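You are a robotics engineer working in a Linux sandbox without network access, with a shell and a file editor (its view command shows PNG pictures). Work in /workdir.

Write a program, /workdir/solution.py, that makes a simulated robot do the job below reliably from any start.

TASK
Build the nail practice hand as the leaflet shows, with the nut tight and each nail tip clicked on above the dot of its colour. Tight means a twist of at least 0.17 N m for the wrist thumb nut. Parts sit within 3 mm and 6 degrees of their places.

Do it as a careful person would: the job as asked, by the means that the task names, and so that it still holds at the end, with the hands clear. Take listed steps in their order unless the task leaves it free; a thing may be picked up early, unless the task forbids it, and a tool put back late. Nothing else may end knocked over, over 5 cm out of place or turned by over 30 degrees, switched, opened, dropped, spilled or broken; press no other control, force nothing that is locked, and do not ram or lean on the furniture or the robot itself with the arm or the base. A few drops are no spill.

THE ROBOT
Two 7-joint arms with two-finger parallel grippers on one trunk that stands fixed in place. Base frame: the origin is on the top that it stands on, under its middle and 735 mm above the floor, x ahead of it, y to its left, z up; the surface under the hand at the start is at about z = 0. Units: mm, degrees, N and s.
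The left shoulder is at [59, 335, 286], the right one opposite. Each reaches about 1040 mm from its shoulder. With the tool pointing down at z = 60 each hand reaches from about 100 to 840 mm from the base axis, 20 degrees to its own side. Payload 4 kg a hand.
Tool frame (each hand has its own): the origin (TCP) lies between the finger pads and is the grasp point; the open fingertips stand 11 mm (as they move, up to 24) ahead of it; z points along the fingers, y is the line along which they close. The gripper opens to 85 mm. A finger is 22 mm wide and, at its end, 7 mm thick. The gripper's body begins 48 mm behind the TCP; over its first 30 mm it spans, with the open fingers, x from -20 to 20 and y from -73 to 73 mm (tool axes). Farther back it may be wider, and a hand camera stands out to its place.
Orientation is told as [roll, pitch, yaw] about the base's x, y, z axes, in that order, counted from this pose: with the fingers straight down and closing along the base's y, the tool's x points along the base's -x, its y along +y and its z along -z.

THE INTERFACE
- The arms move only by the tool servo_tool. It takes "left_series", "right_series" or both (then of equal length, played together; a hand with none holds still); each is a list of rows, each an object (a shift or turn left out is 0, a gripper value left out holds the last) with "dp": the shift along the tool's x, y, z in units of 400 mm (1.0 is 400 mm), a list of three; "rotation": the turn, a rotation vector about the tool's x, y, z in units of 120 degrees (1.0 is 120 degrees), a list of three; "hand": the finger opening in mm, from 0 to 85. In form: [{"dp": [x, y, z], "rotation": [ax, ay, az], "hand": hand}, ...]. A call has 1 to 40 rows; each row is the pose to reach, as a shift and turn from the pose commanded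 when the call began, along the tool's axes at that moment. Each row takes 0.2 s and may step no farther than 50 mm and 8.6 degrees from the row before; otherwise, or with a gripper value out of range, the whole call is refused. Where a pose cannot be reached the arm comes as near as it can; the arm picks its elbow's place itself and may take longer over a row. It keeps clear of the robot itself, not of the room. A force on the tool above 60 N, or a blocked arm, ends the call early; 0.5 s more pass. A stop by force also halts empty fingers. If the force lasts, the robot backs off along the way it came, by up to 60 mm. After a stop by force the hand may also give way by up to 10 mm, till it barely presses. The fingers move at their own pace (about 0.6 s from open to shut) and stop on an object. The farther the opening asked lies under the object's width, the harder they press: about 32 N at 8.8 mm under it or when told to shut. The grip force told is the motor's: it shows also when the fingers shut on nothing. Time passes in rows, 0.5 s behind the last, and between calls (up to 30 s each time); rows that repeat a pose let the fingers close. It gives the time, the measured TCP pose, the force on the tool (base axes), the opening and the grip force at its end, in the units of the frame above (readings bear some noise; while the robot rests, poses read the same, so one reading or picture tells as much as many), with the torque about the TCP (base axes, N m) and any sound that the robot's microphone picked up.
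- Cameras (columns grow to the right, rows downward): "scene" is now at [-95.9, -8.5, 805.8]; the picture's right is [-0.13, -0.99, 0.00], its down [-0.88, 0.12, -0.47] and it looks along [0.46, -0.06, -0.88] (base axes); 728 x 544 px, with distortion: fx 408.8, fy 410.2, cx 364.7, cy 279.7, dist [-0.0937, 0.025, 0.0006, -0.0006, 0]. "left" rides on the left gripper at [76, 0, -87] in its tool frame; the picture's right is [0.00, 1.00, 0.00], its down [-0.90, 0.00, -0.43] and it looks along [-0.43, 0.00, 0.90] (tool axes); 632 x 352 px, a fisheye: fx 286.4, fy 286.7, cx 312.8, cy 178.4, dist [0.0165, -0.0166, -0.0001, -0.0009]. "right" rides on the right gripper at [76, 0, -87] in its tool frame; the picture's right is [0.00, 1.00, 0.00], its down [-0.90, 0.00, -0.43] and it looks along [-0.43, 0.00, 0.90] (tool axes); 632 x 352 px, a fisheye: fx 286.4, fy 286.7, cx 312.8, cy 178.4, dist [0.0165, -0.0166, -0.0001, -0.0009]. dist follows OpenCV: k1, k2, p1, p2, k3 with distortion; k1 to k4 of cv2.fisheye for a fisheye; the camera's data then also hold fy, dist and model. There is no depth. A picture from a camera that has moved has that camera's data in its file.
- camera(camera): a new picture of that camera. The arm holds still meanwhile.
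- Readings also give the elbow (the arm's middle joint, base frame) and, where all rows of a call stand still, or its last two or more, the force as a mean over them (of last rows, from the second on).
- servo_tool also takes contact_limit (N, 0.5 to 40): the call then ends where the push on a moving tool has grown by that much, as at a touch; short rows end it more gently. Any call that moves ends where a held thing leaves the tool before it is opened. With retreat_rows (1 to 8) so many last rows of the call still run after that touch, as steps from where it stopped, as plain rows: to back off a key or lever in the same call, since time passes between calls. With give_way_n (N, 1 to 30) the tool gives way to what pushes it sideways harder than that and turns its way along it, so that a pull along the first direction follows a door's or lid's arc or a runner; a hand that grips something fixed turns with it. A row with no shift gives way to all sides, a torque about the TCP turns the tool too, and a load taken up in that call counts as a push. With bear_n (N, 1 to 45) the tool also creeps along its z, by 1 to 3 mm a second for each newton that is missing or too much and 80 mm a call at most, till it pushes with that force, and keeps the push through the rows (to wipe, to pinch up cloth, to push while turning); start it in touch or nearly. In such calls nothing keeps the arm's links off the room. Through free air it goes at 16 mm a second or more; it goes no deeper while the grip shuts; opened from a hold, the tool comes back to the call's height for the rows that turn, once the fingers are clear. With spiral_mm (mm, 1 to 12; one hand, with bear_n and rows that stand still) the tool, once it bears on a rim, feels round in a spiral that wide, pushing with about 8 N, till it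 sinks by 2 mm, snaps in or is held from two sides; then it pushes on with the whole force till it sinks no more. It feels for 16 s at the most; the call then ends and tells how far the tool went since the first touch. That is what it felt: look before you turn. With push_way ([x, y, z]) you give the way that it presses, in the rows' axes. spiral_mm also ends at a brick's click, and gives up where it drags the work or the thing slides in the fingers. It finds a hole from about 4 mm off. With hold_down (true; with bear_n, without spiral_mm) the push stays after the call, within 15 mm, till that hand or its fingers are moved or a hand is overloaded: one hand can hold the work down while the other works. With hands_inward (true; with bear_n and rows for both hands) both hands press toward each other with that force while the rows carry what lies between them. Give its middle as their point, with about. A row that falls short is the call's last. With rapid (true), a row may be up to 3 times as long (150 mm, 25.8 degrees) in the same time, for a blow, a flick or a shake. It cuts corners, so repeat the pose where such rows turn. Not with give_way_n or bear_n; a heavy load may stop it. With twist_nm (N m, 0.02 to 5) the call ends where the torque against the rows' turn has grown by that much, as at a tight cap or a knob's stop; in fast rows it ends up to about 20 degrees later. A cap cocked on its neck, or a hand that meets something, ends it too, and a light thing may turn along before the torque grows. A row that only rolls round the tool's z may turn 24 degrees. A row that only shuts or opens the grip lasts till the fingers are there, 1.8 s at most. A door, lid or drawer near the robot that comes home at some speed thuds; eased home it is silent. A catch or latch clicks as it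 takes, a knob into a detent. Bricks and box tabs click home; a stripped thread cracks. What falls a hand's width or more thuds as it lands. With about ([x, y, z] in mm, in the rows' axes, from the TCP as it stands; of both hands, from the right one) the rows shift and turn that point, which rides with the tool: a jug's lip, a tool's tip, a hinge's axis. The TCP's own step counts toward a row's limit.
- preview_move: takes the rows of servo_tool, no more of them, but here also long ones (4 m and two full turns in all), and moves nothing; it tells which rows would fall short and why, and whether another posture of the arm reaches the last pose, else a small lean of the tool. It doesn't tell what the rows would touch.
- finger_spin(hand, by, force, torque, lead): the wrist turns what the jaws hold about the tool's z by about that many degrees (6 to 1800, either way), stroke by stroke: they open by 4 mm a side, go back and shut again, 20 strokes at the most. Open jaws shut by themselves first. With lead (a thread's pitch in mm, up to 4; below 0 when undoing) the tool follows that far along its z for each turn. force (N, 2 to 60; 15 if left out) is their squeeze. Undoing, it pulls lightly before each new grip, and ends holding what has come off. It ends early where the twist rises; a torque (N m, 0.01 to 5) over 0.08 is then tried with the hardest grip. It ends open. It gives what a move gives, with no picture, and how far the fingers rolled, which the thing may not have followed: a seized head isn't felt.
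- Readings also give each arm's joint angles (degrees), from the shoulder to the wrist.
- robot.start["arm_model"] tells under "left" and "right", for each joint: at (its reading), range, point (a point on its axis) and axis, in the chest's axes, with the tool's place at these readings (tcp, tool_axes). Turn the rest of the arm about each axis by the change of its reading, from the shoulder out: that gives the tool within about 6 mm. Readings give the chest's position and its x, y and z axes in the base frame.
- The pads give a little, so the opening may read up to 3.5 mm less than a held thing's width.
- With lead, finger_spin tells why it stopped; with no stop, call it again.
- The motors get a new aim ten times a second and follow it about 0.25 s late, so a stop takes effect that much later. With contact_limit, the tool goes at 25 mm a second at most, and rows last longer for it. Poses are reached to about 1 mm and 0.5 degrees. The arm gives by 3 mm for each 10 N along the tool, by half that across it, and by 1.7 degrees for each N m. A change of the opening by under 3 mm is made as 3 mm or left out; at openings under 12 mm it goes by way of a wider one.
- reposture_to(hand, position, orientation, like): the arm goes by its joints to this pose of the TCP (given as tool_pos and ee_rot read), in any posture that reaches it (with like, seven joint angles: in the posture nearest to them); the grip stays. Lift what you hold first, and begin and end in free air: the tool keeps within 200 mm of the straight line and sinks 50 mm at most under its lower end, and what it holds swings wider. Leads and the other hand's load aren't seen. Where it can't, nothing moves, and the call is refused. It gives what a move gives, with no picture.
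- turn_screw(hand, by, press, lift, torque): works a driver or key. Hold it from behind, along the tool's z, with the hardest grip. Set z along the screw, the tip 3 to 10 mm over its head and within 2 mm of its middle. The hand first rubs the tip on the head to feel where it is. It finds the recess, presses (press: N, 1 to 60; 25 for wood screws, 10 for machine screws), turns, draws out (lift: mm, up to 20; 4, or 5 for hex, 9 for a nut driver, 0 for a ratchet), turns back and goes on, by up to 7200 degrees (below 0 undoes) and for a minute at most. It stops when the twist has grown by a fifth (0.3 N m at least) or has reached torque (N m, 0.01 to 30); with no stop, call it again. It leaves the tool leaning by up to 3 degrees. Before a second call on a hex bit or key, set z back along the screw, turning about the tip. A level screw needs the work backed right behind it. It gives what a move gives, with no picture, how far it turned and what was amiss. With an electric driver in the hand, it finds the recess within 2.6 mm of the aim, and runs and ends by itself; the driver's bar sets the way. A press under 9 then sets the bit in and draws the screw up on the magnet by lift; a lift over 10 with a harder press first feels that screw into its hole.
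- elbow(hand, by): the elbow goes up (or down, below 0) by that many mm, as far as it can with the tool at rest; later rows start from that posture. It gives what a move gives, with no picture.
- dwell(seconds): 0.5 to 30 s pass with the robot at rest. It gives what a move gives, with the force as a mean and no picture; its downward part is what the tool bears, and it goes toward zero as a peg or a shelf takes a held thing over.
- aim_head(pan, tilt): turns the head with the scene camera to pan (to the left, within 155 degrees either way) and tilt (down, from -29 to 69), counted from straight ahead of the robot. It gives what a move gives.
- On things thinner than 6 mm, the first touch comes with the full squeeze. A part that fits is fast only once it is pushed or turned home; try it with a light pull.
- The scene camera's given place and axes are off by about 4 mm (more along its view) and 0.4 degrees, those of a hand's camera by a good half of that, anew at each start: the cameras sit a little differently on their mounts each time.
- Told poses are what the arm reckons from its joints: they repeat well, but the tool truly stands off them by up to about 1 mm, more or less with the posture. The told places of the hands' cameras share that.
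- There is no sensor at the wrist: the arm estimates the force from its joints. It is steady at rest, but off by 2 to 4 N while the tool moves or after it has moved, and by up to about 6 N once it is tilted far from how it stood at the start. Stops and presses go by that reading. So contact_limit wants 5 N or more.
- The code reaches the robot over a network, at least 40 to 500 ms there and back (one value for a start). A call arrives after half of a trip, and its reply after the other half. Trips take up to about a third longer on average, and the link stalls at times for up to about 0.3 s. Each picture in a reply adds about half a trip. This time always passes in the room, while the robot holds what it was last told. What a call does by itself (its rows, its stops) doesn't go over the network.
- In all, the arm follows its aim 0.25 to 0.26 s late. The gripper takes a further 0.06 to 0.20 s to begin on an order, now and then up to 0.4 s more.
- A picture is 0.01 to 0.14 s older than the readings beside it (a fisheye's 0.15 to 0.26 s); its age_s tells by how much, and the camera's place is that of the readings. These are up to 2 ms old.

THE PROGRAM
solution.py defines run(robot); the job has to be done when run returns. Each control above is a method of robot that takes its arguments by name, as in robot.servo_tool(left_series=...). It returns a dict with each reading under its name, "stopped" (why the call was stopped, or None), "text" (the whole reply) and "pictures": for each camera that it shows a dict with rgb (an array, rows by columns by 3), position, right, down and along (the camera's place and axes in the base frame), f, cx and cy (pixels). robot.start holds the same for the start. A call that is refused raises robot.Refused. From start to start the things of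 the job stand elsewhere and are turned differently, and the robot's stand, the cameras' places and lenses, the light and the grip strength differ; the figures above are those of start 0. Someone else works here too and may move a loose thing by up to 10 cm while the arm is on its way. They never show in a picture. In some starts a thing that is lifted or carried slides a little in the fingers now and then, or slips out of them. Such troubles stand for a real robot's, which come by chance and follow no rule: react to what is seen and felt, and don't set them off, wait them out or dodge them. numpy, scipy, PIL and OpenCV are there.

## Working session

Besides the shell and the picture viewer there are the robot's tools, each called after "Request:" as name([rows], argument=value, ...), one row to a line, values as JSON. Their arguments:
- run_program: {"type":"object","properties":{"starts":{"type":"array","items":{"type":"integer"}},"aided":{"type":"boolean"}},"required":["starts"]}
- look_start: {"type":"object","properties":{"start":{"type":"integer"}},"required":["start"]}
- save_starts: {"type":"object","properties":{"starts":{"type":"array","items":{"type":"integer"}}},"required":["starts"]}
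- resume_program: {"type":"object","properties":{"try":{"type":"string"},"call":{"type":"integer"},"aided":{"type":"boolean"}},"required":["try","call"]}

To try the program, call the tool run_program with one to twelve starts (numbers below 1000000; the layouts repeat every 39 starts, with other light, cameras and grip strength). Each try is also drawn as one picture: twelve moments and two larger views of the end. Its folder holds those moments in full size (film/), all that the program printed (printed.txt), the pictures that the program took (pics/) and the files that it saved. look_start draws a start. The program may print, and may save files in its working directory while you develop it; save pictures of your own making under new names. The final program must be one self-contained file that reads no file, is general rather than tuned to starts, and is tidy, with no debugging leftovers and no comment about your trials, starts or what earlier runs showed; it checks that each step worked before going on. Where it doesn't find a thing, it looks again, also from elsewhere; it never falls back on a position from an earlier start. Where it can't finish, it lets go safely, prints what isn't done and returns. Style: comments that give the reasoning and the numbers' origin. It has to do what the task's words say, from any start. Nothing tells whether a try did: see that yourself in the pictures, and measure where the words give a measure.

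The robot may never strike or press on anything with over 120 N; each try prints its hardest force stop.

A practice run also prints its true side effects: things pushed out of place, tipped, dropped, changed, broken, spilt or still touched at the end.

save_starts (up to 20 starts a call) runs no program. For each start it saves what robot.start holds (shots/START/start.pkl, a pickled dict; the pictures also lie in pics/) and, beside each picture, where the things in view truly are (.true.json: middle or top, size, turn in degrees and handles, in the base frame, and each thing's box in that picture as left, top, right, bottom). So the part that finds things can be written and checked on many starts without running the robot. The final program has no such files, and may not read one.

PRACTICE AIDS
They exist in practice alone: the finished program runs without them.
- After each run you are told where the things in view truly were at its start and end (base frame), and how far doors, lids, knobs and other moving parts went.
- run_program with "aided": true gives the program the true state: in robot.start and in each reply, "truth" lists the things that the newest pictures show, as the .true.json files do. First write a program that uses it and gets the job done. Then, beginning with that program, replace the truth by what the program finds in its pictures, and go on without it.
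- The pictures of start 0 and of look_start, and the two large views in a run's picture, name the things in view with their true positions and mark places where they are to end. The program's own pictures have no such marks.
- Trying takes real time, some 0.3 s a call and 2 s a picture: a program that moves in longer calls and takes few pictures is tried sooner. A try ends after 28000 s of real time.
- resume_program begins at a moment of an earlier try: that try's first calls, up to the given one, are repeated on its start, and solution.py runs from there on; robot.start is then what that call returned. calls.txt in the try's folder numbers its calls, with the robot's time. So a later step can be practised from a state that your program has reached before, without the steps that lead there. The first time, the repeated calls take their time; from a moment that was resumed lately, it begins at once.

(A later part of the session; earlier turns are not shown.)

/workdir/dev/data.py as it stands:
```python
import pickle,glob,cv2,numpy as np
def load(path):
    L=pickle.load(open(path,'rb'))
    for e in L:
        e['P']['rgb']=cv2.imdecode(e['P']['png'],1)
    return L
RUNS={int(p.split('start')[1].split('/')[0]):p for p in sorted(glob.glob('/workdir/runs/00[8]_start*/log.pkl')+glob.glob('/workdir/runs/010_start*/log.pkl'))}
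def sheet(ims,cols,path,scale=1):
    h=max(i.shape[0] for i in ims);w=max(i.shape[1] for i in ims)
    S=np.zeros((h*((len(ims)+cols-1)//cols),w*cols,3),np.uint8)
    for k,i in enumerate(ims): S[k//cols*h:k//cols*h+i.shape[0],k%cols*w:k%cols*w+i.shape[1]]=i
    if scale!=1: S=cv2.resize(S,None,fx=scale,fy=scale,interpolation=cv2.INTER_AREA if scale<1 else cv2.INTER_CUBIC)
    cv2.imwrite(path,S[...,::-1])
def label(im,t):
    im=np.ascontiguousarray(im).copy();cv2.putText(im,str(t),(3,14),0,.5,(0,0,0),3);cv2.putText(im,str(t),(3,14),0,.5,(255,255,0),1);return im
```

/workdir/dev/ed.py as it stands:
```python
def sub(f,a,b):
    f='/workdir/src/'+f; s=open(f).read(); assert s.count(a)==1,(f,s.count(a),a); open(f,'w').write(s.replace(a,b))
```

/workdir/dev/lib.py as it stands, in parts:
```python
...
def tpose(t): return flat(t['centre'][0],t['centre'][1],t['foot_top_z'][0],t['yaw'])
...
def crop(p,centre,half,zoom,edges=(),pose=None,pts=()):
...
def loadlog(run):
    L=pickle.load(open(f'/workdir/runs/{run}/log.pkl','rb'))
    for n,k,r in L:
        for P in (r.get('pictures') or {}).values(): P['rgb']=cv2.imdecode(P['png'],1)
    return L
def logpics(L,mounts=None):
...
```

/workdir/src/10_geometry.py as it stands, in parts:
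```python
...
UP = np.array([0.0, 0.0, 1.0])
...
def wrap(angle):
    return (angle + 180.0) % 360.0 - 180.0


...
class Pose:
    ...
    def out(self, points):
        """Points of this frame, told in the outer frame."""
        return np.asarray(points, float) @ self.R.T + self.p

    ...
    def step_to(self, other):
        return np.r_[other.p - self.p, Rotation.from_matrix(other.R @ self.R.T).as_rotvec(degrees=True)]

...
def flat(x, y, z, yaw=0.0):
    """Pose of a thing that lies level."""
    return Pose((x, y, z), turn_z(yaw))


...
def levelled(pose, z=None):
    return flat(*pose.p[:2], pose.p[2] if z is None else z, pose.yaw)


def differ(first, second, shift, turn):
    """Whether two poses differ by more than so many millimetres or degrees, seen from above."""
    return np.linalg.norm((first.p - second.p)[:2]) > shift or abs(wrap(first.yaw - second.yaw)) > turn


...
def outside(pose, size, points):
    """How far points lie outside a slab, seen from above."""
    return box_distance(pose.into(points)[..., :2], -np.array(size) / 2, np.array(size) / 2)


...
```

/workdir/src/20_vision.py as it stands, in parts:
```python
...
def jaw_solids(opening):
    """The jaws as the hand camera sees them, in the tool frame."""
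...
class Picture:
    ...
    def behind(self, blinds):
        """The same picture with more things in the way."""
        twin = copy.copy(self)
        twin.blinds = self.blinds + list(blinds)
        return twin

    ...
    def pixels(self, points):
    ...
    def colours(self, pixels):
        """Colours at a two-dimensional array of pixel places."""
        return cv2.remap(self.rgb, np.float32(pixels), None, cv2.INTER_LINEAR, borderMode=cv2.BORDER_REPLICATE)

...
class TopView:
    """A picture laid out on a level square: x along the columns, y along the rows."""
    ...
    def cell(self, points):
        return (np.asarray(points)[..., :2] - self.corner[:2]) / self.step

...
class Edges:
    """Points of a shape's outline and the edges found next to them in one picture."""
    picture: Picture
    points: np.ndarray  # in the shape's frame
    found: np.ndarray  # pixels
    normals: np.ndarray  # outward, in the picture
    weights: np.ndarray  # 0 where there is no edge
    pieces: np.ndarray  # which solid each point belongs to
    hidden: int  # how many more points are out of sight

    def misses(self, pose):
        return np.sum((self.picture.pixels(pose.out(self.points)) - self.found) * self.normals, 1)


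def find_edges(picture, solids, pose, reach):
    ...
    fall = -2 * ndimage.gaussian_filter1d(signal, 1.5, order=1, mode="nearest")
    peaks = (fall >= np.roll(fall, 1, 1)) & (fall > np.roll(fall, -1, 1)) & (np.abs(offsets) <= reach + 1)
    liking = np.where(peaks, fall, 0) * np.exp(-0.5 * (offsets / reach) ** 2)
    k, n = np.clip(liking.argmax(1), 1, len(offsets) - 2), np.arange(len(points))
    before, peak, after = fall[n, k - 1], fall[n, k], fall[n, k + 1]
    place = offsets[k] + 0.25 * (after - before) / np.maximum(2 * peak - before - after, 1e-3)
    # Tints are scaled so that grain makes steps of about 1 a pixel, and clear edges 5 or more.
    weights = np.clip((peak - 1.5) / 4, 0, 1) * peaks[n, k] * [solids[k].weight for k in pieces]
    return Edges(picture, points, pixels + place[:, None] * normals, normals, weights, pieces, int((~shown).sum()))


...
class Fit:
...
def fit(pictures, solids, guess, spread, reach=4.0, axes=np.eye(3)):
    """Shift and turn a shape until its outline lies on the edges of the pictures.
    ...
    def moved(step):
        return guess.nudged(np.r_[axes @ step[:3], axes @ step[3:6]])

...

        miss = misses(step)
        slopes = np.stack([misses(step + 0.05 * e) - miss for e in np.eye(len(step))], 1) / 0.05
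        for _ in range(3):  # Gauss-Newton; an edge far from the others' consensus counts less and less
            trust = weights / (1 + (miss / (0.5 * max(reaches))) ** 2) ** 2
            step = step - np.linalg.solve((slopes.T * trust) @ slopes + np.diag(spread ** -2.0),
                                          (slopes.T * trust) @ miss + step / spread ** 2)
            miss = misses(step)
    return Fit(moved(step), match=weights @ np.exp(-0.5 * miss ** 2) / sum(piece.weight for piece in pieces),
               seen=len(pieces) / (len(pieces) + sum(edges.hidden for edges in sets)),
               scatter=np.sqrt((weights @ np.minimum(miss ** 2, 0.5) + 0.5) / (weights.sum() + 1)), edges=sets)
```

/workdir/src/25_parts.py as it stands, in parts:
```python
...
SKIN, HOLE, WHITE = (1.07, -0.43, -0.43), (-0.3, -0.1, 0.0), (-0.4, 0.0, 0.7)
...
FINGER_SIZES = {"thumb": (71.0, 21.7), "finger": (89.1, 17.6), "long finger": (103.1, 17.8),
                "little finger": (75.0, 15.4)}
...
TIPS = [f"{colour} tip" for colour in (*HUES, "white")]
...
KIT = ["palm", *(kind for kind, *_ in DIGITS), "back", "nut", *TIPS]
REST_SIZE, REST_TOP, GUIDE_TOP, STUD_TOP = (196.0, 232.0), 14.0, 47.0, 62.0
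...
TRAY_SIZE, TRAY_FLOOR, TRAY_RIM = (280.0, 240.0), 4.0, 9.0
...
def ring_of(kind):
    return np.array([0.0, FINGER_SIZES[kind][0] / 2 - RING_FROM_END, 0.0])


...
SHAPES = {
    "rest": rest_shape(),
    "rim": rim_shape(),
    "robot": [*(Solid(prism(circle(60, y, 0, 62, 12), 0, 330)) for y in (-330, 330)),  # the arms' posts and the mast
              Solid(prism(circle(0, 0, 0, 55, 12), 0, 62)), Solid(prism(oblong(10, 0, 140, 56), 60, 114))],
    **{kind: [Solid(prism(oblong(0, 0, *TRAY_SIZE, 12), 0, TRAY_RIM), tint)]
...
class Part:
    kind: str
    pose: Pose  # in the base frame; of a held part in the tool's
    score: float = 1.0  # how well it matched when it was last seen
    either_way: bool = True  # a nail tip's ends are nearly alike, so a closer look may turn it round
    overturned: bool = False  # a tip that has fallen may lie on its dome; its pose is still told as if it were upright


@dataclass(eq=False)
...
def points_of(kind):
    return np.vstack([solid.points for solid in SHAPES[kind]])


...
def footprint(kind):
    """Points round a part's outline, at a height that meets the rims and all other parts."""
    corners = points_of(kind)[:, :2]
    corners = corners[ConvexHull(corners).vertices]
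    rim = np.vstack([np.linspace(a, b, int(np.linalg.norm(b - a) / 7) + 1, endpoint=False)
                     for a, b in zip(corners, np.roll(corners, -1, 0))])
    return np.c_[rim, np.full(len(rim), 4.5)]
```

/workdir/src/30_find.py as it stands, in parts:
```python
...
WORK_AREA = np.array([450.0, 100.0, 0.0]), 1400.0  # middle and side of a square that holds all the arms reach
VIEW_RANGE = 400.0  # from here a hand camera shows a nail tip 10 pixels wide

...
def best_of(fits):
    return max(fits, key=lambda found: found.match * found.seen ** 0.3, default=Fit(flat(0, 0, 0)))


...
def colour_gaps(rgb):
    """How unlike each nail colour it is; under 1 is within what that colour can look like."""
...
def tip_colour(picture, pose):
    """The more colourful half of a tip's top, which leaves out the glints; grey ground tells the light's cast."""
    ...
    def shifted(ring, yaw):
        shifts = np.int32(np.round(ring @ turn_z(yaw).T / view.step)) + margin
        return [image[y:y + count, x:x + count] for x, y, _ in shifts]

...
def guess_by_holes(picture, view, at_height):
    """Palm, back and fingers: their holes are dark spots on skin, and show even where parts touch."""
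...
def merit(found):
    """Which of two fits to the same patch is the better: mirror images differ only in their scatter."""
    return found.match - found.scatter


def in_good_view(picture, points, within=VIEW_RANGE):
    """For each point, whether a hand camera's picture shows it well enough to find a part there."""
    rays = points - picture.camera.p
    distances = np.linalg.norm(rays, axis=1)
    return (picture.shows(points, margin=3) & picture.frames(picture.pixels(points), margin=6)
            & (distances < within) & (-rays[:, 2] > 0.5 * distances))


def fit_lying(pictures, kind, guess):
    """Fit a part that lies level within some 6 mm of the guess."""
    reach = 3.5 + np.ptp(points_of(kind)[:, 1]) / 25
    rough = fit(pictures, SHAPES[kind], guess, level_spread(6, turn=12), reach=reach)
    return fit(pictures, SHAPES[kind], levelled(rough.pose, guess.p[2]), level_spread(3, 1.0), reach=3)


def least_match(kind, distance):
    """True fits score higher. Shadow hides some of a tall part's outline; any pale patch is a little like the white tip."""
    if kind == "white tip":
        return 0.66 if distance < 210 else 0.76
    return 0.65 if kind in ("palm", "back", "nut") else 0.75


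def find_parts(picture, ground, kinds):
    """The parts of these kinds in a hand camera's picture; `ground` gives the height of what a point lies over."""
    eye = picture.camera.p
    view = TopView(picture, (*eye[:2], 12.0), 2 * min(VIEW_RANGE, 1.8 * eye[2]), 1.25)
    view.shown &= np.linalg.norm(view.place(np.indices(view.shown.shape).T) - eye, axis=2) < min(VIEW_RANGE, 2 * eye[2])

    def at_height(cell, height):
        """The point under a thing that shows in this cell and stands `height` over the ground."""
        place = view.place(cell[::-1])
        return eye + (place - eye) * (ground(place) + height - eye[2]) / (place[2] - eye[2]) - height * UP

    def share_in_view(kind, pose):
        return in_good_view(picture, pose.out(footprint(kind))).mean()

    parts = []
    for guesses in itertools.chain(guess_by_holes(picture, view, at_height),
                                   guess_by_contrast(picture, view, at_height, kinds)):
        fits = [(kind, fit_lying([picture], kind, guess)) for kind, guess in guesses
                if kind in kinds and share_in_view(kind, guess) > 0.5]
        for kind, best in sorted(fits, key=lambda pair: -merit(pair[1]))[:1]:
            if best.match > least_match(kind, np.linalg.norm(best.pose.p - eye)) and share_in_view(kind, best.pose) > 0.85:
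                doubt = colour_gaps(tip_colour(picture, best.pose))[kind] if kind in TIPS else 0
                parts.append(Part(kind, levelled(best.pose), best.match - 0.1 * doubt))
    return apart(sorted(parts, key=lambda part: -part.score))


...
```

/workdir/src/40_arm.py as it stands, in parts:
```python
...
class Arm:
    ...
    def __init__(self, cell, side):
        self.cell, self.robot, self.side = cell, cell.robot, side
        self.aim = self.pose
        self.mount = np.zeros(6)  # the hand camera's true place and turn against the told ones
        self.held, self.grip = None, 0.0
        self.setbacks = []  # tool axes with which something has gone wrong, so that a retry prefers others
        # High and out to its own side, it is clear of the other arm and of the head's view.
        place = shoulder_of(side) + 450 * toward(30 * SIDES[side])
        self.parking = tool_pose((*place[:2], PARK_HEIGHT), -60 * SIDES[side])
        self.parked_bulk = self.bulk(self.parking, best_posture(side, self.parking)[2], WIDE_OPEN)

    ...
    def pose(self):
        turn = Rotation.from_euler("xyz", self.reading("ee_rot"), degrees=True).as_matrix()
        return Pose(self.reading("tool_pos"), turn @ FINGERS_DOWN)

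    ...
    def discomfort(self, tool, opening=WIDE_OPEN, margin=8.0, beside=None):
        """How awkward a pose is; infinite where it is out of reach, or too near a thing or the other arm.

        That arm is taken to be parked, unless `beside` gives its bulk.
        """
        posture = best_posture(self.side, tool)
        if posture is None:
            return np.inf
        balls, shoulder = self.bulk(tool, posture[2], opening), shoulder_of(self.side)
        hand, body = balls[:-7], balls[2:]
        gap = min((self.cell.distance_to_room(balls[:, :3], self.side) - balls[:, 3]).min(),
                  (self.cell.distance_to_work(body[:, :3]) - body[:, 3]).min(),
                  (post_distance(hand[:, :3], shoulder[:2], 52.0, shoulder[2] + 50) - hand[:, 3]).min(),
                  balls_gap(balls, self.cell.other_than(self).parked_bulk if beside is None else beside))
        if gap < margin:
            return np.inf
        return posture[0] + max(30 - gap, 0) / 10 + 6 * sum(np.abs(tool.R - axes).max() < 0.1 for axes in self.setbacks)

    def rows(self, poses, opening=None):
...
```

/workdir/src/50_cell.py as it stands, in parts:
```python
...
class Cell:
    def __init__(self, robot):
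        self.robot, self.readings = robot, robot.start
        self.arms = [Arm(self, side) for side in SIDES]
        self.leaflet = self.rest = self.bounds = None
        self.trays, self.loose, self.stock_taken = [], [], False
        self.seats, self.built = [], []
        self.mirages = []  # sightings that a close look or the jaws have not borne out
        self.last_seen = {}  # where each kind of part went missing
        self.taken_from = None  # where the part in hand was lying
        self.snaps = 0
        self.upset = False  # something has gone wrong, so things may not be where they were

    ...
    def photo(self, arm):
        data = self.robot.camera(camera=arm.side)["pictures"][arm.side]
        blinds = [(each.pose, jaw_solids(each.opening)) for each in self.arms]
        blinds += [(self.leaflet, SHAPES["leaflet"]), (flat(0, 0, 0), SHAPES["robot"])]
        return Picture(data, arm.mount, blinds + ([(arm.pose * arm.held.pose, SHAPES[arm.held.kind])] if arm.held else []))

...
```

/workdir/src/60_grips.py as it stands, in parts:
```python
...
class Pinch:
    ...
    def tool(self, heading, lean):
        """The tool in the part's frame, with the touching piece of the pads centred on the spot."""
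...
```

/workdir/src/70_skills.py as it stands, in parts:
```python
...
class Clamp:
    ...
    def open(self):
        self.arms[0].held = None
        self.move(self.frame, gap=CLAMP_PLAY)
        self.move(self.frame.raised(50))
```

```bash
cd /workdir/dev; grep -n "^mount" ../runs/026_start{1,5,23}/printed.txt; cat > _a.py <<'E'
from lib import *
L=loadlog('026_start23');P={i:(p,t) for i,c,p,t,r in logpics(L)}
ims=[]
for i,kind,name in ((283,'finger','practice finger'),(280,'finger','practice finger'),(180,'long finger','practice long finger')):
    i=min(P,key=lambda k:abs(k-i));p,T=P[i]
    t=[t for t in T if t['name']==name and t['centre'][2]<20][0]
    f=fit_lying([p],kind,tpose(t));print(i,f.match,f.scatter,tpose(t).step_to(f.pose).round(1),[(k,round(float(f.edges[0].weights[f.edges[0].pieces==k].mean()),2)) for k in range(5)])
    ims.append(crop(p,f.pose.p,60,420,f.edges,f.pose))
    print([p.colours(p.pixels(f.pose.out([q]))[None])[0,0].round() for q in ((0,0,16),(6,36,10),(0,-20,12),(20,0,0),(0,-32,12))])
cv2.imwrite('/workdir/tmp/s.png',np.hstack(ims)[...,::-1])
E
python3 _a.py
```

```text
../runs/026_start1/printed.txt:6:mount left 4 [-1.7  2.7 -3.6 -0.1  0.1 -0.1 -2.3 -1.8  0.1]
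../runs/026_start1/printed.txt:13:mount right 4 [ 2.5  0.  -0.1 -0.1  0.   0.   1.5  2.1 -0.1]
../runs/026_start5/printed.txt:6:mount left 4 [ 0.9 -0.5  0.3 -0.1 -0.1 -0.1  0.5 -0.5  0.1]
../runs/026_start5/printed.txt:11:mount right 4 [-0.5 -1.9 -2.2  0.2  0.2 -0.  -3.   1.1  0.1]
../runs/026_start23/printed.txt:8:mount left 4 [-2.4  0.4 -1.1  0.2 -0.2 -0.  -2.6  2.   0. ]
../runs/026_start23/printed.txt:15:mount right 4 [ 3.6 -0.3 -2.  -0.   0.2  0.   3.1  3.4  0. ]
283 0.7725228863154089 0.4523569310913935 [-2.7  1.6  0.3 -0.   0.  -0. ] [(0, 0.53), (1, 0.99), (2, 0.95), (3, 2.0), (4, 1.64)]
[array([255., 254., 230.], dtype=float32), array([255., 255., 240.], dtype=float32), array([255., 248., 219.], dtype=float32), array([252., 252., 242.], dtype=float32), array([255., 255., 255.], dtype=float32)]
283 0.7725228863154089 0.4523569310913935 [-2.7  1.6  0.3 -0.   0.  -0. ] [(0, 0.53), (1, 0.99), (2, 0.95), (3, 2.0), (4, 1.64)]
[array([255., 254., 230.], dtype=float32), array([255., 255., 240.], dtype=float32), array([255., 248., 219.], dtype=float32), array([252., 252., 242.], dtype=float32), array([255., 255., 255.], dtype=float32)]
180 0.5713190292404476 0.5156718973929654 [-2.9  0.8  0.6  0.  -0.  -0.3] [(0, 0.79), (1, 0.81), (2, 0.56), (3, 2.0), (4, 0.61)]
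[array([254., 255., 238.], dtype=float32), array([255., 253., 226.], dtype=float32), array([254., 254., 240.], dtype=float32), array([220., 220., 209.], dtype=float32), array([255., 255., 239.], dtype=float32)]
```

View /workdir/tmp/s.png

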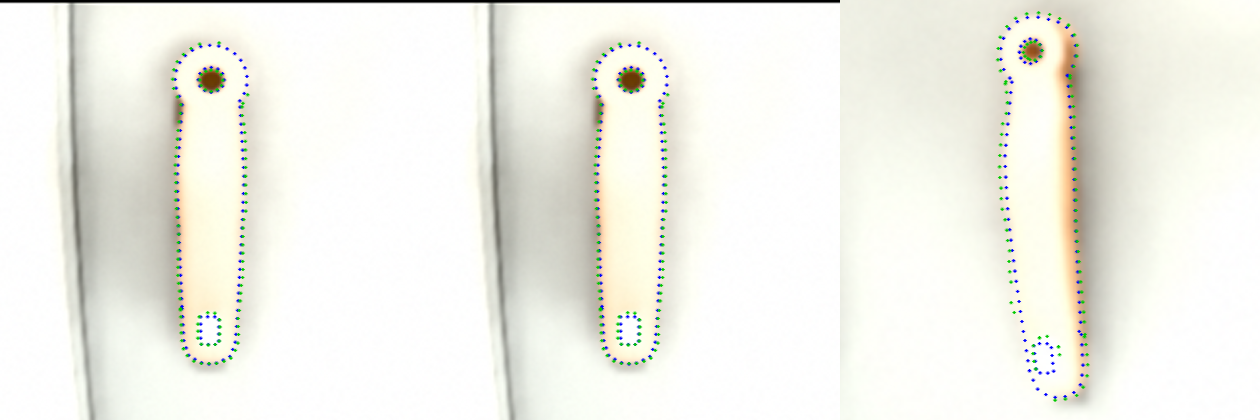

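```bash
cd /workdir/dev; cat > _a.py <<'E'
import glob,os,numpy as np,cv2
out=[]
seen=set()
for d in sorted(glob.glob('/workdir/runs/*'))[::-1]:
    s=d.split('start')[1]
    if s in seen: continue
    row=[]
    for c in ('left','right'):
        fs=sorted(glob.glob(f'{d}/pics/*_{c}.png'))
        if len(fs)<8: continue
        fr=[(cv2.imread(f)[20:230,100:530,1]>=250).mean() for f in fs[::max(1,len(fs)//14)]]
        row.append(f'{np.median(fr):.2f}/{max(fr):.2f}')
    if len(row)==2: seen.add(s);out.append(f's{s} '+' '.join(row))
print(' | '.join(out))
out=[]
for d in sorted(glob.glob('/workdir/shots/*'),key=lambda d:int(os.path.basename(d))):
    out.append(os.path.basename(d)+' '+' '.join(f"{(cv2.imread(f)[20:230,100:530,1]>=250).mean():.2f}" for c in ('left','right') for f in glob.glob(f'{d}/pics/*{c}.png')[:1]))
print(' | '.join(out))
E
python3 _a.py; grep -nE "sits|base |in hand|gripped|located" ../runs/026_start23/printed.txt | cut -c1-150 | sed -n 8,45p
```

```text
s5 0.25/0.76 0.00/0.13 | s23 0.59/0.82 0.00/0.00 | s20 0.10/0.56 0.02/0.38 | s2 0.00/0.00 0.00/0.00 | s1 0.00/0.25 0.35/0.71 | s0 0.03/0.66 0.00/0.80 | s9 0.04/0.63 0.20/0.91 | s15 0.07/0.58 0.13/0.70 | s7 0.00/0.05 0.07/0.57 | s19 0.09/0.56 0.00/0.22 | s18 0.00/0.24 0.00/0.52 | s13 0.00/0.46 0.00/0.09 | s12 0.00/0.02 0.00/0.17 | s11 0.00/0.50 0.07/0.40 | s8 0.00/0.30 0.12/0.28 | s6 0.19/0.51 0.02/0.63 | s4 0.00/0.00 0.00/0.08 | s3 0.03/0.25 0.00/0.06 | s25 0.00/0.06 0.00/0.16 | s17 0.06/0.51 0.08/0.79 | s16 0.00/0.00 0.14/0.73 | s14 0.11/0.42 0.10/0.54 | s10 0.19/0.46 0.37/0.66
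0 0.10 0.00 | 1 0.00 0.28 | 2 0.00 0.00 | 3 0.07 0.00 | 4 0.00 0.04 | 5 0.39 0.00 | 6 0.20 0.29 | 7 0.00 0.41 | 8 0.30 0.18 | 9 0.00 0.37 | 10 0.00 0.55 | 11 0.00 0.06 | 12 0.00 0.00 | 13 0.00 0.00 | 14 0.35 0.54 | 15 0.00 0.50 | 16 0.00 0.36 | 17 0.51 0.00 | 18 0.00 0.00 | 19 0.03 0.00 | 20 0.10 0.38 | 21 0.00 0.00 | 22 0.00 0.00 | 23 0.41 0.00 | 24 0.03 0.04 | 25 0.02 0.16
48:  base palm [0.4 0.1 0.5 0.  0.  0. ] 0.68 0.44 T[562, -25] z14 yaw 179 tilt 0 [562.5 -24.1  14.6] yaw 178.6 tilt 0.0
49:  in hand [-1.1 -0.3 -0.3] [-0.   2.5  0.3] 0.74 0.60 0.50 [615.4  40.6  69.3] yaw 152.8 tilt 2.5 T[615, 39] z66 yaw 153 tilt 4
50:  in hand [-2.9 -0.5  2.3] [-0.7  5.6  0.3] 0.85 0.62 0.37 [616.1  42.2  71.9] yaw 152.7 tilt 5.6 T[615, 39] z66 yaw 153 tilt 4
54:  sits little finger [ 0.8 -0.3  1.2  0.  -0.  -0.3] 0.74 1.00 T[616, 38] z26 yaw 152 tilt 0 wanted [615.   39.6  26.7] yaw 152.4 tilt 0.0 False
58:  located finger [159.2 -88.5   5.1] yaw 162.6 tilt 0.0 0.85 1.00 0.40 T[158, -90] z4 yaw 163 tilt 0
60:  gripped 17.6 27.5 [ 0.5  0.1  0.   0.  -0.   0.2] 0.74
62:  base palm [ 0.3  0.5  0.5  0.   0.  -0.2] 0.81 0.37 T[562, -25] z14 yaw 178 tilt 0 [562.3 -23.9  14.6] yaw 178.2 tilt 0.0
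63:  in hand [-1.6 -0.2 -0.2] [ 0.  -1.7 -0.7] 0.92 0.77 0.35 [525.2  54.2  69.4] yaw -161.2 tilt 1.9 T[525, 52] z66 yaw -161 tilt 2
64:  in hand [-1.7 -0.3 -0.2] [-0.3 -1.7 -0.8] 0.92 0.77 0.32 [525.3  54.1  69.4] yaw -161.2 tilt 1.9 T[525, 52] z66 yaw -161 tilt 2
67:  sits finger [ 1.  -0.   1.7 -0.   0.  -0.1] 0.77 1.00 T[526, 54] z26 yaw -161 tilt 0 wanted [524.8  55.4  25.7] yaw -160.7 tilt 0.0 False
71:  located thumb [216.5 -51.    4.7] yaw 179.9 tilt 0.0 0.66 1.00 0.46 T[216, -52] z4 yaw 180 tilt 0
73:  gripped 21.6 27.5 [ 0.5  0.1  0.  -0.  -0.   0.3] 0.59
75:  base palm [ 0.3 -0.2  0.6  0.   0.   0. ] 0.83 0.52 T[562, -25] z14 yaw 178 tilt 0 [562.8 -24.6  14.4] yaw 178.4 tilt 0.0
76:  in hand [-0.  -0.7  0. ] [-0.1  0.2 -0.4] 0.69 0.78 0.44 [502.1  -7.1  70.2] yaw -126.1 tilt 0.2 T[502, -8] z69 yaw -126 tilt 0
77:  in hand [-0.9 -0.8  1.8] [-0.6  1.7 -0.3] 0.71 0.80 0.40 [502.9  -7.5  71.9] yaw -126.0 tilt 1.7 T[502, -8] z69 yaw -126 tilt 0
81:  sits thumb [ 0.7 -1.2  2.4  0.   0.  -0.6] 0.61 0.97 T[502, -9] z26 yaw -126 tilt 0 wanted [501.7  -7.4  25.4] yaw -125.7 tilt 0.0 False
136:  located finger [363.3 -59.9   4.9] yaw -180.0 tilt 0.0 0.54 1.00 0.49 T[363, -61] z4 yaw -180 tilt 0
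178:  located finger [363.5 -59.8   6.1] yaw 179.8 tilt 0.0 0.65 1.00 0.51 T[363, -61] z4 yaw -180 tilt 0
180:  gripped 17.6 28.6 [ 0.4 -0.  -0.  -0.   0.   0.1] 0.78
182:  base palm [0.9 0.2 0.4 0.  0.  0.6] 0.72 0.30 T[562, -25] z14 yaw 179 tilt 0 [562.8 -24.1  14.3] yaw 178.9 tilt 0.0
183:  in hand [-0.3 -0.  -0.1] [-0.   0.4 -0.1] 0.83 0.78 0.41 [586.7  56.3  69.9] yaw 169.0 tilt 0.3 T[586, 55] z68 yaw 169 tilt 0
184:  in hand [-0.4 -0.1  0. ] [-0.3  0.6 -0.1] 0.83 0.78 0.41 [586.7  56.2  70. ] yaw 169.0 tilt 0.6 T[586, 55] z68 yaw 169 tilt 0
187:  sits finger [-0.1  0.5  2.  -0.  -0.   0. ] 0.71 1.00 T[586, 56] z26 yaw 170 tilt 0 wanted [586.6  56.8  25.2] yaw 169.3 tilt 0.0 False
327:  located long finger [265.4 -66.9   5.2] yaw 179.8 tilt 0.0 0.84 1.00 0.41 T[265, -68] z4 yaw 180 tilt 0
329:  gripped 17.6 28.0 [-0.5  0.   0.   0.  -0.  -0. ] 0.89
331:  base palm [0.5 0.1 0.1 0.  0.  0.6] 0.74 0.20 T[562, -25] z14 yaw 179 tilt 0 [562.5 -24.2  13.8] yaw 178.9 tilt 0.0
332:  in hand [ 0.  -0.1 -0. ] [-0.   0.1 -0. ] 0.84 0.80 0.37 [554.7  68.   69.8] yaw -175.5 tilt 0.1 T[554, 66] z69 yaw -175 tilt 0
333:  in hand [ 0.1 -0.1 -0.1] [-0.2 -0.  -0. ] 0.84 0.80 0.37 [554.7  68.1  69.6] yaw -175.5 tilt 0.2 T[554, 66] z69 yaw -175 tilt 0
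337:  sits long finger [ 0.4 -0.4  1.4  0.   0.  -0.6] 0.80 1.00 T[555, 66] z26 yaw -176 tilt 0 wanted [554.5  68.5  25.4] yaw -175.6 tilt 0.0 False
341:  located back [920.3 -81.4   3.2] yaw -13.6 tilt 0.0 0.83 0.58 0.46 T[922, -81] z4 yaw -13 tilt 0
355:  located back [806.2 -18.9   4.3] yaw -72.3 tilt 0.0 0.87 0.80 0.45 T[806, -20] z4 yaw -72 tilt 0
370:  located back [780.2  -3.9   4. ] yaw -97.2 tilt 0.0 0.84 0.90 0.45 T[781, -4] z4 yaw -97 tilt 0
399:  sits back [ 0.2 -0.1  0.6  0.  -0.  -0.4] 0.72 0.88 T[562, -25] z38 yaw 178 tilt 0 wanted [561.2 -25.   37.7] yaw 178.8 tilt 0.0 False
403:  located nut [840.3  70.6   3.5] yaw 3.6 tilt 0.0 0.91 1.00 0.38 T[840, 70] z4 yaw -17 tilt 0
405:  gripped 24.8 27.8 [ 0.3  0.8 -0.  -0.  -0.   0.1] 0.45
406:  in hand [ 0.1  0.1 -0. ] [ 0. -0. -0.] 0.47 0.82 0.55 [353.7 -19.5  43.9] yaw 0.0 tilt 0.1 T[354, -20] z44 yaw -20 tilt 0
407:  in hand [ 0.4 -0.1 -1.1] [ 0.1 -1.  -0. ] 0.49 0.82 0.53 [353.5 -19.2  42.9] yaw 0.0 tilt 0.9 T[354, -20] z44 yaw -20 tilt 0
410:  located nut [353.3 -20.3   4.8] yaw 1.6 tilt 0.0 0.85 1.00 0.40 T[354, -20] z4 yaw -20 tilt 0
```

```bash
cd /workdir; ls dev | tr '\n' ' '; du -sh runs; df -h /workdir | tail -1; cp -r src tmp/src_bak_1300
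```

```text
NOTES.md _a.py _b.py _j.py _v.py _w.py _x.py _y.py _z.py avg.py ba.py ba2.py cal.py collect.py data.py dump.py ed.py elbowstat.py geo.py handset.py handstat.py helpers.py kin.py lay.py leaf.py lib.py lib0.py lib1.py m1.py m2.py m3.py m4.py m5.py restv.py resume.py sf2.py sf3.py sf4.py sf5.py sf6.py shapefit.py sheet.py sitstat.py slips.py t_hand.py t_plan.py t_route.py t_scene.py t_socket.py t_tip.py th.sh tiperr.py tips.py tipset.py twist.py undef.py v1.py v2.py v3.py wrap.py x1.py x2.py x3.py xbase.py # NOTES (dev only)
4.1G	runs
/dev/vda        252G  5.8G   76G   8% /
```

```bash
cd /workdir; python3 - <<'E'
import glob,re,collections
S=collections.defaultdict(list)
for f in sorted(glob.glob('runs/02[016]_*/printed.txt')):
    kind=None;seq=[]
    for l in open(f):
        if l.startswith('== ') or l.startswith('calls'):
            if seq: S[kind].append(seq)
            kind=l[3:].rsplit(' ',1)[0];seq=[]
        m=re.match(r'  down (\S+)',l)
        if m: seq.append(float(m.group(1)))
for k,v in S.items():
    one=[s[0] for s in v if len(s)==1]
    print(k,len(v),'first-time range',min(one),max(one),'retries',[s for s in v if len(s)>1])
E
```

```text
palm 25 first-time range 0.2 1.3 retries [[29.5, 0.6]]
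little finger 25 first-time range -0.1 1.6 retries [[2.1, 1.8, 1.6]]
finger 50 first-time range -0.3 1.8 retries [[3.0, 2.8]]
thumb 25 first-time range 0.3 1.6 retries [[8.1, 7.9, 1.1]]
long finger 24 first-time range 0.2 1.6 retries []
nut 24 first-time range -1.5 -0.3 retries [[3.2, 2.9, 3.3, -1.8], [4.0, 3.2, 3.4, -1.3], [3.0, -1.2], [2.9, -0.4], [3.0, 2.6, 4.0, 3.8, -1.7], [3.7, 2.8, 3.0, 3.0, -1.5], [3.5, -1.1], [2.8, 3.4, 3.1, 3.5, -1.8], [3.1, -1.2], [3.7, -1.2], [3.0, 2.6, 3.3, -1.1]]
```

```bash
cd /workdir/dev; cat > t_find.py <<'E'
# t_find.py RUN[:cam] ... : recall and false finds of find_parts on a run's looking pictures
from lib import *
import re
KIND={'palm piece':'palm','hand back piece':'back','wrist thumb nut':'nut','practice thumb':'thumb','practice finger':'finger','practice long finger':'long finger','practice little finger':'little finger',**{c+' nail tip':c+' tip' for c in ('red','white','pink','purple','teal')}}
def mounts(run):
    return {s:np.array(v.split()[:6],float) for s,v in re.findall(r'mount (\w+) \d \[([^\]]*)\]',open(f'/workdir/runs/{run}/printed.txt').read())}
def world(L,upto):
    W={}
    for n,k,r in L[:upto+1]:
        for t in r.get('truth') or []:
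            if t['name'].endswith(('rest','tray','leaflet')): W[t['name']]=tpose(t)
    def ground(p):
        if outside(W['practice hand rest'],REST_SIZE,p)<0: return REST_TOP
        return TRAY_FLOOR if any(outside(v,TRAY_SIZE,p)<0 for k,v in W.items() if 'tray' in k) else 0.0
    return W,ground
if __name__=='__main__':
  for a in sys.argv[1:]:
    run,*cam=a.split(':');L=loadlog(run);hit=Counter();tot=Counter();false=[]
    P=[e for e in logpics(L,mounts(run)) if e[1]!='scene' and (not cam or e[1]==cam[0]) and e[4][e[1]+'_opening']>80 and e[0]>45]
    P=[e for e in P if any(KIND.get(t['name']) in FINGER_SIZES and t['foot_top_z'][0]<6 and in_good_view(e[2],tpose(t).out(footprint(KIND[t['name']])),330).all() for t in e[3])]
    for i,c,p,T,r in P[::max(1,len(P)//14)]:
        W,ground=world(L,i);T=[(KIND[t['name']],t) for t in T if t['name'] in KIND]
        p=p.behind([(W['practice hand leaflet'],SHAPES['leaflet']),(W['practice hand rest'],SHAPES['rest'][1:])]+[(tpose(t),SHAPES[k]) for k,t in T if t['foot_top_z'][0]>10])
        F=find_parts(p,ground,KIT)
        for k,t in T:
            if k not in TIPS and t['foot_top_z'][0]<6 and in_good_view(p,tpose(t).out(footprint(k)),330).all():
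                tot[k]+=1;hit[k]+=any(f.kind==k and not differ(f.pose,tpose(t),6,8 if k!='nut' else 180) for f in F)
        false+=[(i,f.kind,round(float(f.score),2)) for f in F if not any(f.kind==k and not differ(f.pose,tpose(t),8,10 if k not in TIPS+['nut'] else 180) for k,t in T)]
    print(a,{k:f'{hit[k]}/{tot[k]}' for k in tot},'false',false,flush=True)
E
export OMP_NUM_THREADS=1 OPENBLAS_NUM_THREADS=1; (timeout 500 python3 t_find.py 026_start23:left 026_start1:right 021_start9 > ../tmp/f1.txt 2>&1 &); timeout 500 python3 t_find.py 026_start5:left 020_start14 020_start6 ; sleep 20; cat ../tmp/f1.txt
```

```text
026_start5:left {'thumb': '4/4', 'finger': '5/5', 'long finger': '7/7', 'little finger': '3/3'} false []
020_start14 {'thumb': '3/3', 'finger': '4/4', 'long finger': '2/2', 'little finger': '2/2'} false []
020_start6 {'thumb': '2/2', 'finger': '3/3', 'long finger': '2/2', 'little finger': '2/2'} false []
026_start23:left {'long finger': '1/10', 'finger': '0/7'} false []
026_start1:right {'thumb': '6/6', 'long finger': '8/8', 'finger': '13/13', 'little finger': '6/6'} false []
021_start9 {'thumb': '2/2', 'finger': '4/4', 'long finger': '2/2', 'little finger': '3/3'} false []
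```

```bash
cd /workdir/dev; cat > _a.py <<'E'
from ed import sub
sub('20_vision.py','''    hidden: int  # how many more points are out of sight
''','''    hidden: int  # how many more points are out of sight
    bleached: np.ndarray  # where overexposure has taken the skin's colour, so that a missing edge says little
''')
sub('20_vision.py','''    return Edges(picture, points, pixels + place[:, None] * normals, normals, weights, pieces, int((~shown).sum()))
''','''    bleached = (solids[0].tint == SKIN) & (colours[:, (offsets > -3) & (offsets < 0), 1].mean(1) > 246)
    return Edges(picture, points, pixels + place[:, None] * normals, normals, weights, pieces, (~shown).sum(), bleached)
''')
sub('20_vision.py','''    return Fit(moved(step), match=weights @ np.exp(-0.5 * miss ** 2) / sum(piece.weight for piece in pieces),
''','''    full, bleached = np.array([piece.weight for piece in pieces]), np.concatenate([edges.bleached for edges in sets])
    return Fit(moved(step), match=np.maximum(weights * np.exp(-0.5 * miss ** 2), 0.65 * full * bleached).sum() / full.sum(),
''')
E
python3 _a.py; cat > _b.py <<'E'
from t_find import *
run='026_start23';L=loadlog(run)
P=[e for e in logpics(L,mounts(run)) if e[1]=='left' and e[4]['left_opening']>80 and e[0]>45]
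n=0
for i,c,p,T,r in P:
    W,ground=world(L,i)
    for t in T:
        k=KIND.get(t['name'])
        if k in FINGER_SIZES and t['foot_top_z'][0]<6 and in_good_view(p,tpose(t).out(footprint(k)),330).all():
            eye=p.camera.p;view = TopView(p, (*eye[:2], 12.0), 2 * min(VIEW_RANGE, 1.8 * eye[2]), 1.25)
            def at_height(cell, height):
                place = view.place(cell[::-1])
                return eye + (place - eye) * (ground(place) + height - eye[2]) / (place[2] - eye[2]) - height * UP
            G=[g for gs in guess_by_holes(p,view,at_height) for kk,g in gs if kk==k and np.linalg.norm(g.out(ring_of(k))-tpose(t).out(ring_of(k)))<8]
            print(i,k,round(np.linalg.norm(eye-tpose(t).p)),[round(wrap(g.yaw-t['yaw'])) for g in G],{kk[:6]:round(float(fit_lying([p],kk,tpose(t)*flat(*(ring_of(k)-ring_of(kk)))).match),2) for kk in FINGER_SIZES});n+=1
    if n>20: break
E
OMP_NUM_THREADS=1 python3 _b.py
```

```text
180 long finger 273 [0] {'thumb': 0.73, 'finger': 0.75, 'long f': 0.74, 'little': 0.76}
186 finger 281 [0] {'thumb': 0.76, 'finger': 0.83, 'long f': 0.58, 'little': 0.65}
186 long finger 257 [174] {'thumb': 0.68, 'finger': 0.68, 'long f': 0.69, 'little': 0.69}
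210 finger 264 [0] {'thumb': 0.76, 'finger': 0.76, 'long f': 0.62, 'little': 0.7}
213 long finger 280 [3] {'thumb': 0.7, 'finger': 0.72, 'long f': 0.73, 'little': 0.71}
228 finger 269 [6] {'thumb': 0.64, 'finger': 0.74, 'long f': 0.69, 'little': 0.65}
289 finger 247 [-30] {'thumb': 0.68, 'finger': 0.68, 'long f': 0.6, 'little': 0.65}
289 long finger 266 [-18] {'thumb': 0.75, 'finger': 0.76, 'long f': 0.77, 'little': 0.75}
292 finger 264 [-153] {'thumb': 0.63, 'finger': 0.58, 'long f': 0.64, 'little': 0.62}
292 long finger 269 [-18] {'thumb': 0.67, 'finger': 0.71, 'long f': 0.72, 'little': 0.7}
298 finger 269 [6] {'thumb': 0.71, 'finger': 0.74, 'long f': 0.71, 'little': 0.69}
301 long finger 283 [0] {'thumb': 0.74, 'finger': 0.77, 'long f': 0.76, 'little': 0.76}
309 finger 303 [3] {'thumb': 0.72, 'finger': 0.77, 'long f': 0.76, 'little': 0.76}
396 long finger 248 [-174] {'thumb': 0.61, 'finger': 0.62, 'long f': 0.65, 'little': 0.61}
399 long finger 261 [-21] {'thumb': 0.66, 'finger': 0.69, 'long f': 0.69, 'little': 0.68}
413 long finger 279 [6] {'thumb': 0.69, 'finger': 0.72, 'long f': 0.74, 'little': 0.73}
722 long finger 178 [-3] {'thumb': 0.72, 'finger': 0.71, 'long f': 0.87, 'little': 0.67}
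```

```bash
cd /workdir/dev; cp ../tmp/src_bak_1300/20_vision.py ../src/; cat > _a.py <<'E'
from ed import sub
# --- glare
sub('40_arm.py','''        self.held, self.grip = None, 0.0
''','''        self.glare = 0.0  # how much of its recent pictures was overexposed; from a third on, parts get hard to tell
        self.held, self.grip = None, 0.0
''')
sub('40_arm.py','''        return posture[0] + max(30 - gap, 0) / 10 + 6 * sum(np.abs(tool.R - axes).max() < 0.1 for axes in self.setbacks)
''','''        setbacks = sum(np.abs(tool.R - axes).max() < 0.1 for axes in self.setbacks)
        return posture[0] + max(30 - gap, 0) / 10 + 6 * setbacks + 25 * max(self.glare - 0.33, 0)
''')
sub('50_cell.py','''        blinds = [(each.pose, jaw_solids(each.opening)) for each in self.arms]
''','''        arm.glare += 0.2 * ((data["rgb"][:230, 100:-100, 1] >= 250).mean() - arm.glare)  # the part above the jaws
        blinds = [(each.pose, jaw_solids(each.opening)) for each in self.arms]
''')
# --- fallen parts
sub('50_cell.py','''        self.taken_from = None''','''        self.astray = set()  # kinds that were lifted and not set down properly: they may lie on top of anything
        self.taken_from = None''')
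sub('25_parts.py','''its pose is still told as if it were upright
''','''its pose is still told as if it were upright
    askew: bool = False  # it has fallen onto something, and doesn't lie flat on the ground
''')
sub('30_find.py','''def least_match(kind''','''def fit_askew(pictures, kind, guess):
    """Fit a part that may lean, and lie higher or lower along the line of sight. A tip is too round to show a lean."""
    lean, sight = (0.05 if kind in TIPS else 12.0), pictures[0].camera.p - guess.p
    rough = best_of(fit(pictures, SHAPES[kind], guess.shifted(rise * sight / sight[2]), [6, 6, 6, lean, lean, 12],
                        reach=3.5 + np.ptp(points_of(kind)[:, 1]) / 25) for rise in (0, -9, 9))
    return fit(pictures, SHAPES[kind], rough.pose, [3, 3, 3, lean / 2, lean / 2, 5], reach=3)


def least_match(kind''')
sub('30_find.py','''def find_parts(picture, ground, kinds):
    """The parts of these kinds in a hand camera's picture; `ground` gives the height of what a point lies over."""
''','''def find_parts(picture, ground, kinds, askew=False):
    """The parts of these kinds in a hand camera's picture; `ground` gives the height of what a point lies over."""
''')
sub('30_find.py','''        fits = [(kind, fit_lying([picture], kind, guess)) for kind, guess in guesses
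                if kind in kinds and share_in_view(kind, guess) > 0.5]
        for kind, best in sorted(fits, key=lambda pair: -merit(pair[1]))[:1]:
            if best.match > least_match(kind, np.linalg.norm(best.pose.p - eye)) and share_in_view(kind, best.pose) > 0.85:
                doubt = colour_gaps(tip_colour(picture, best.pose))[kind] if kind in TIPS else 0
                parts.append(Part(kind, levelled(best.pose), best.match - 0.1 * doubt))
''','''        fits = [(kind, (fit_askew if askew else fit_lying)([picture], kind, guess)) for kind, guess in guesses
                if kind in kinds and share_in_view(kind, guess) > 0.5]
        for kind, best in sorted(fits, key=lambda pair: -merit(pair[1]))[:1]:
            least = LEAST_ASKEW if askew else least_match(kind, np.linalg.norm(best.pose.p - eye))
            if best.match > least and share_in_view(kind, best.pose) > 0.85:
                doubt = colour_gaps(tip_colour(picture, best.pose))[kind] if kind in TIPS else 0
                parts.append(Part(kind, best.pose if askew else levelled(best.pose), best.match - 0.1 * doubt, askew=askew))
''')
sub('30_find.py','''VIEW_RANGE = 400.0''','''LEAST_ASKEW = 0.55  # match of a part that has fallen onto something: on the hand, skin against skin shows few edges
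VIEW_RANGE = 400.0''')
E
python3 _a.py; cat > _b.py <<'E'
from t_find import *
import time
for run,kind,a,b in (('026_start5','finger',232,262),('026_start1','palm',88,112)):
  L=loadlog(run)
  for i,c,p,T,r in logpics(L,mounts(run)):
    if a<i<b and c!='scene':
        W,ground=world(L,i);t0=time.time()
        F=[f for lift in (6,22,38) for f in find_parts(p,lambda q:ground(q)+lift,[kind],True)]
        print(i,round(time.time()-t0,1),'T',[(t['centre'],t['yaw'],t['tilt'],t['foot_top_z']) for t in T if KIND.get(t['name'])==kind and t['tilt']>2])
        for f in F: print('    ',f.pose.out((0,0,8 if kind!='palm' else 12)).round(1),round(f.pose.yaw),round(f.pose.tilt),round(f.score,2))
E
OMP_NUM_THREADS=1 python3 _b.py
```

```text
236 4.0 T [([184.0, 241.0, 24.0], 86.0, 166, [4.0, 43.0])]
     [182.4 238.2  41.9] -93 6 0.61
     [184.6 237.5  46.2] -93 7 0.62
     [185.6 237.2  48.4] -93 8 0.62
239 3.1 T [([184.0, 241.0, 24.0], 86.0, 166, [4.0, 43.0])]
242 3.6 T [([184.0, 241.0, 24.0], 86.0, 166, [4.0, 43.0])]
     [180.8 240.8  33.2] -95 13 0.77
     [180.8 240.9  33.8] -95 14 0.77
     [273.5 265.7  30. ] -110 3 0.66
     [180.8 240.9  36.8] -95 15 0.77
     [273.3 265.5  31.2] -110 4 0.66
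245 3.9 T [([184.0, 241.0, 24.0], 86.0, 166, [4.0, 43.0])]
     [181.1 241.3  30.9] -95 14 0.64
     [181.1 242.3  32.7] -94 14 0.64
     [180.7 248.8  42.2] -98 10 0.59
249 0.6 T [([184.0, 241.0, 24.0], 86.0, 166, [4.0, 43.0])]
252 3.3 T [([184.0, 241.0, 24.0], 86.0, 166, [4.0, 43.0])]
     [ 416.2 -102.5    8. ] -88 2 0.69
     [400.  -64.   44.5] -83 10 0.71
     [399.8 -62.9  45.7] -83 10 0.73
255 3.7 T [([184.0, 241.0, 24.0], 86.0, 166, [4.0, 43.0])]
     [180.5 241.   31.2] -95 14 0.71
     [177.4 244.6  38.4] -92 33 0.66
     [177.1 244.8  38.8] -92 35 0.68
258 2.6 T [([184.0, 241.0, 24.0], 86.0, 166, [4.0, 43.0])]
92 1.4 T [([404.0, 357.0, 23.0], -91.0, 7, [5.0, 41.0])]
95 3.4 T [([404.0, 357.0, 23.0], -91.0, 7, [5.0, 41.0])]
     [402.7 356.4  23.7] -92 7 0.94
     [402.7 356.4  23.7] -92 7 0.94
101 6.1 T [([404.0, 357.0, 23.0], -91.0, 7, [5.0, 41.0])]
     [403.  356.8  23.2] -91 7 0.91
     [403.  356.8  23.2] -91 7 0.91
104 4.9 T [([404.0, 357.0, 23.0], -91.0, 7, [5.0, 41.0])]
     [403.3 357.2  22.6] -91 6 0.87
     [403.3 357.2  22.6] -91 6 0.87
110 4.7 T [([404.0, 357.0, 23.0], -91.0, 7, [5.0, 41.0])]
     [403.2 357.5  24.4] -91 7 0.94
     [403.2 357.5  24.5] -91 7 0.94
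```

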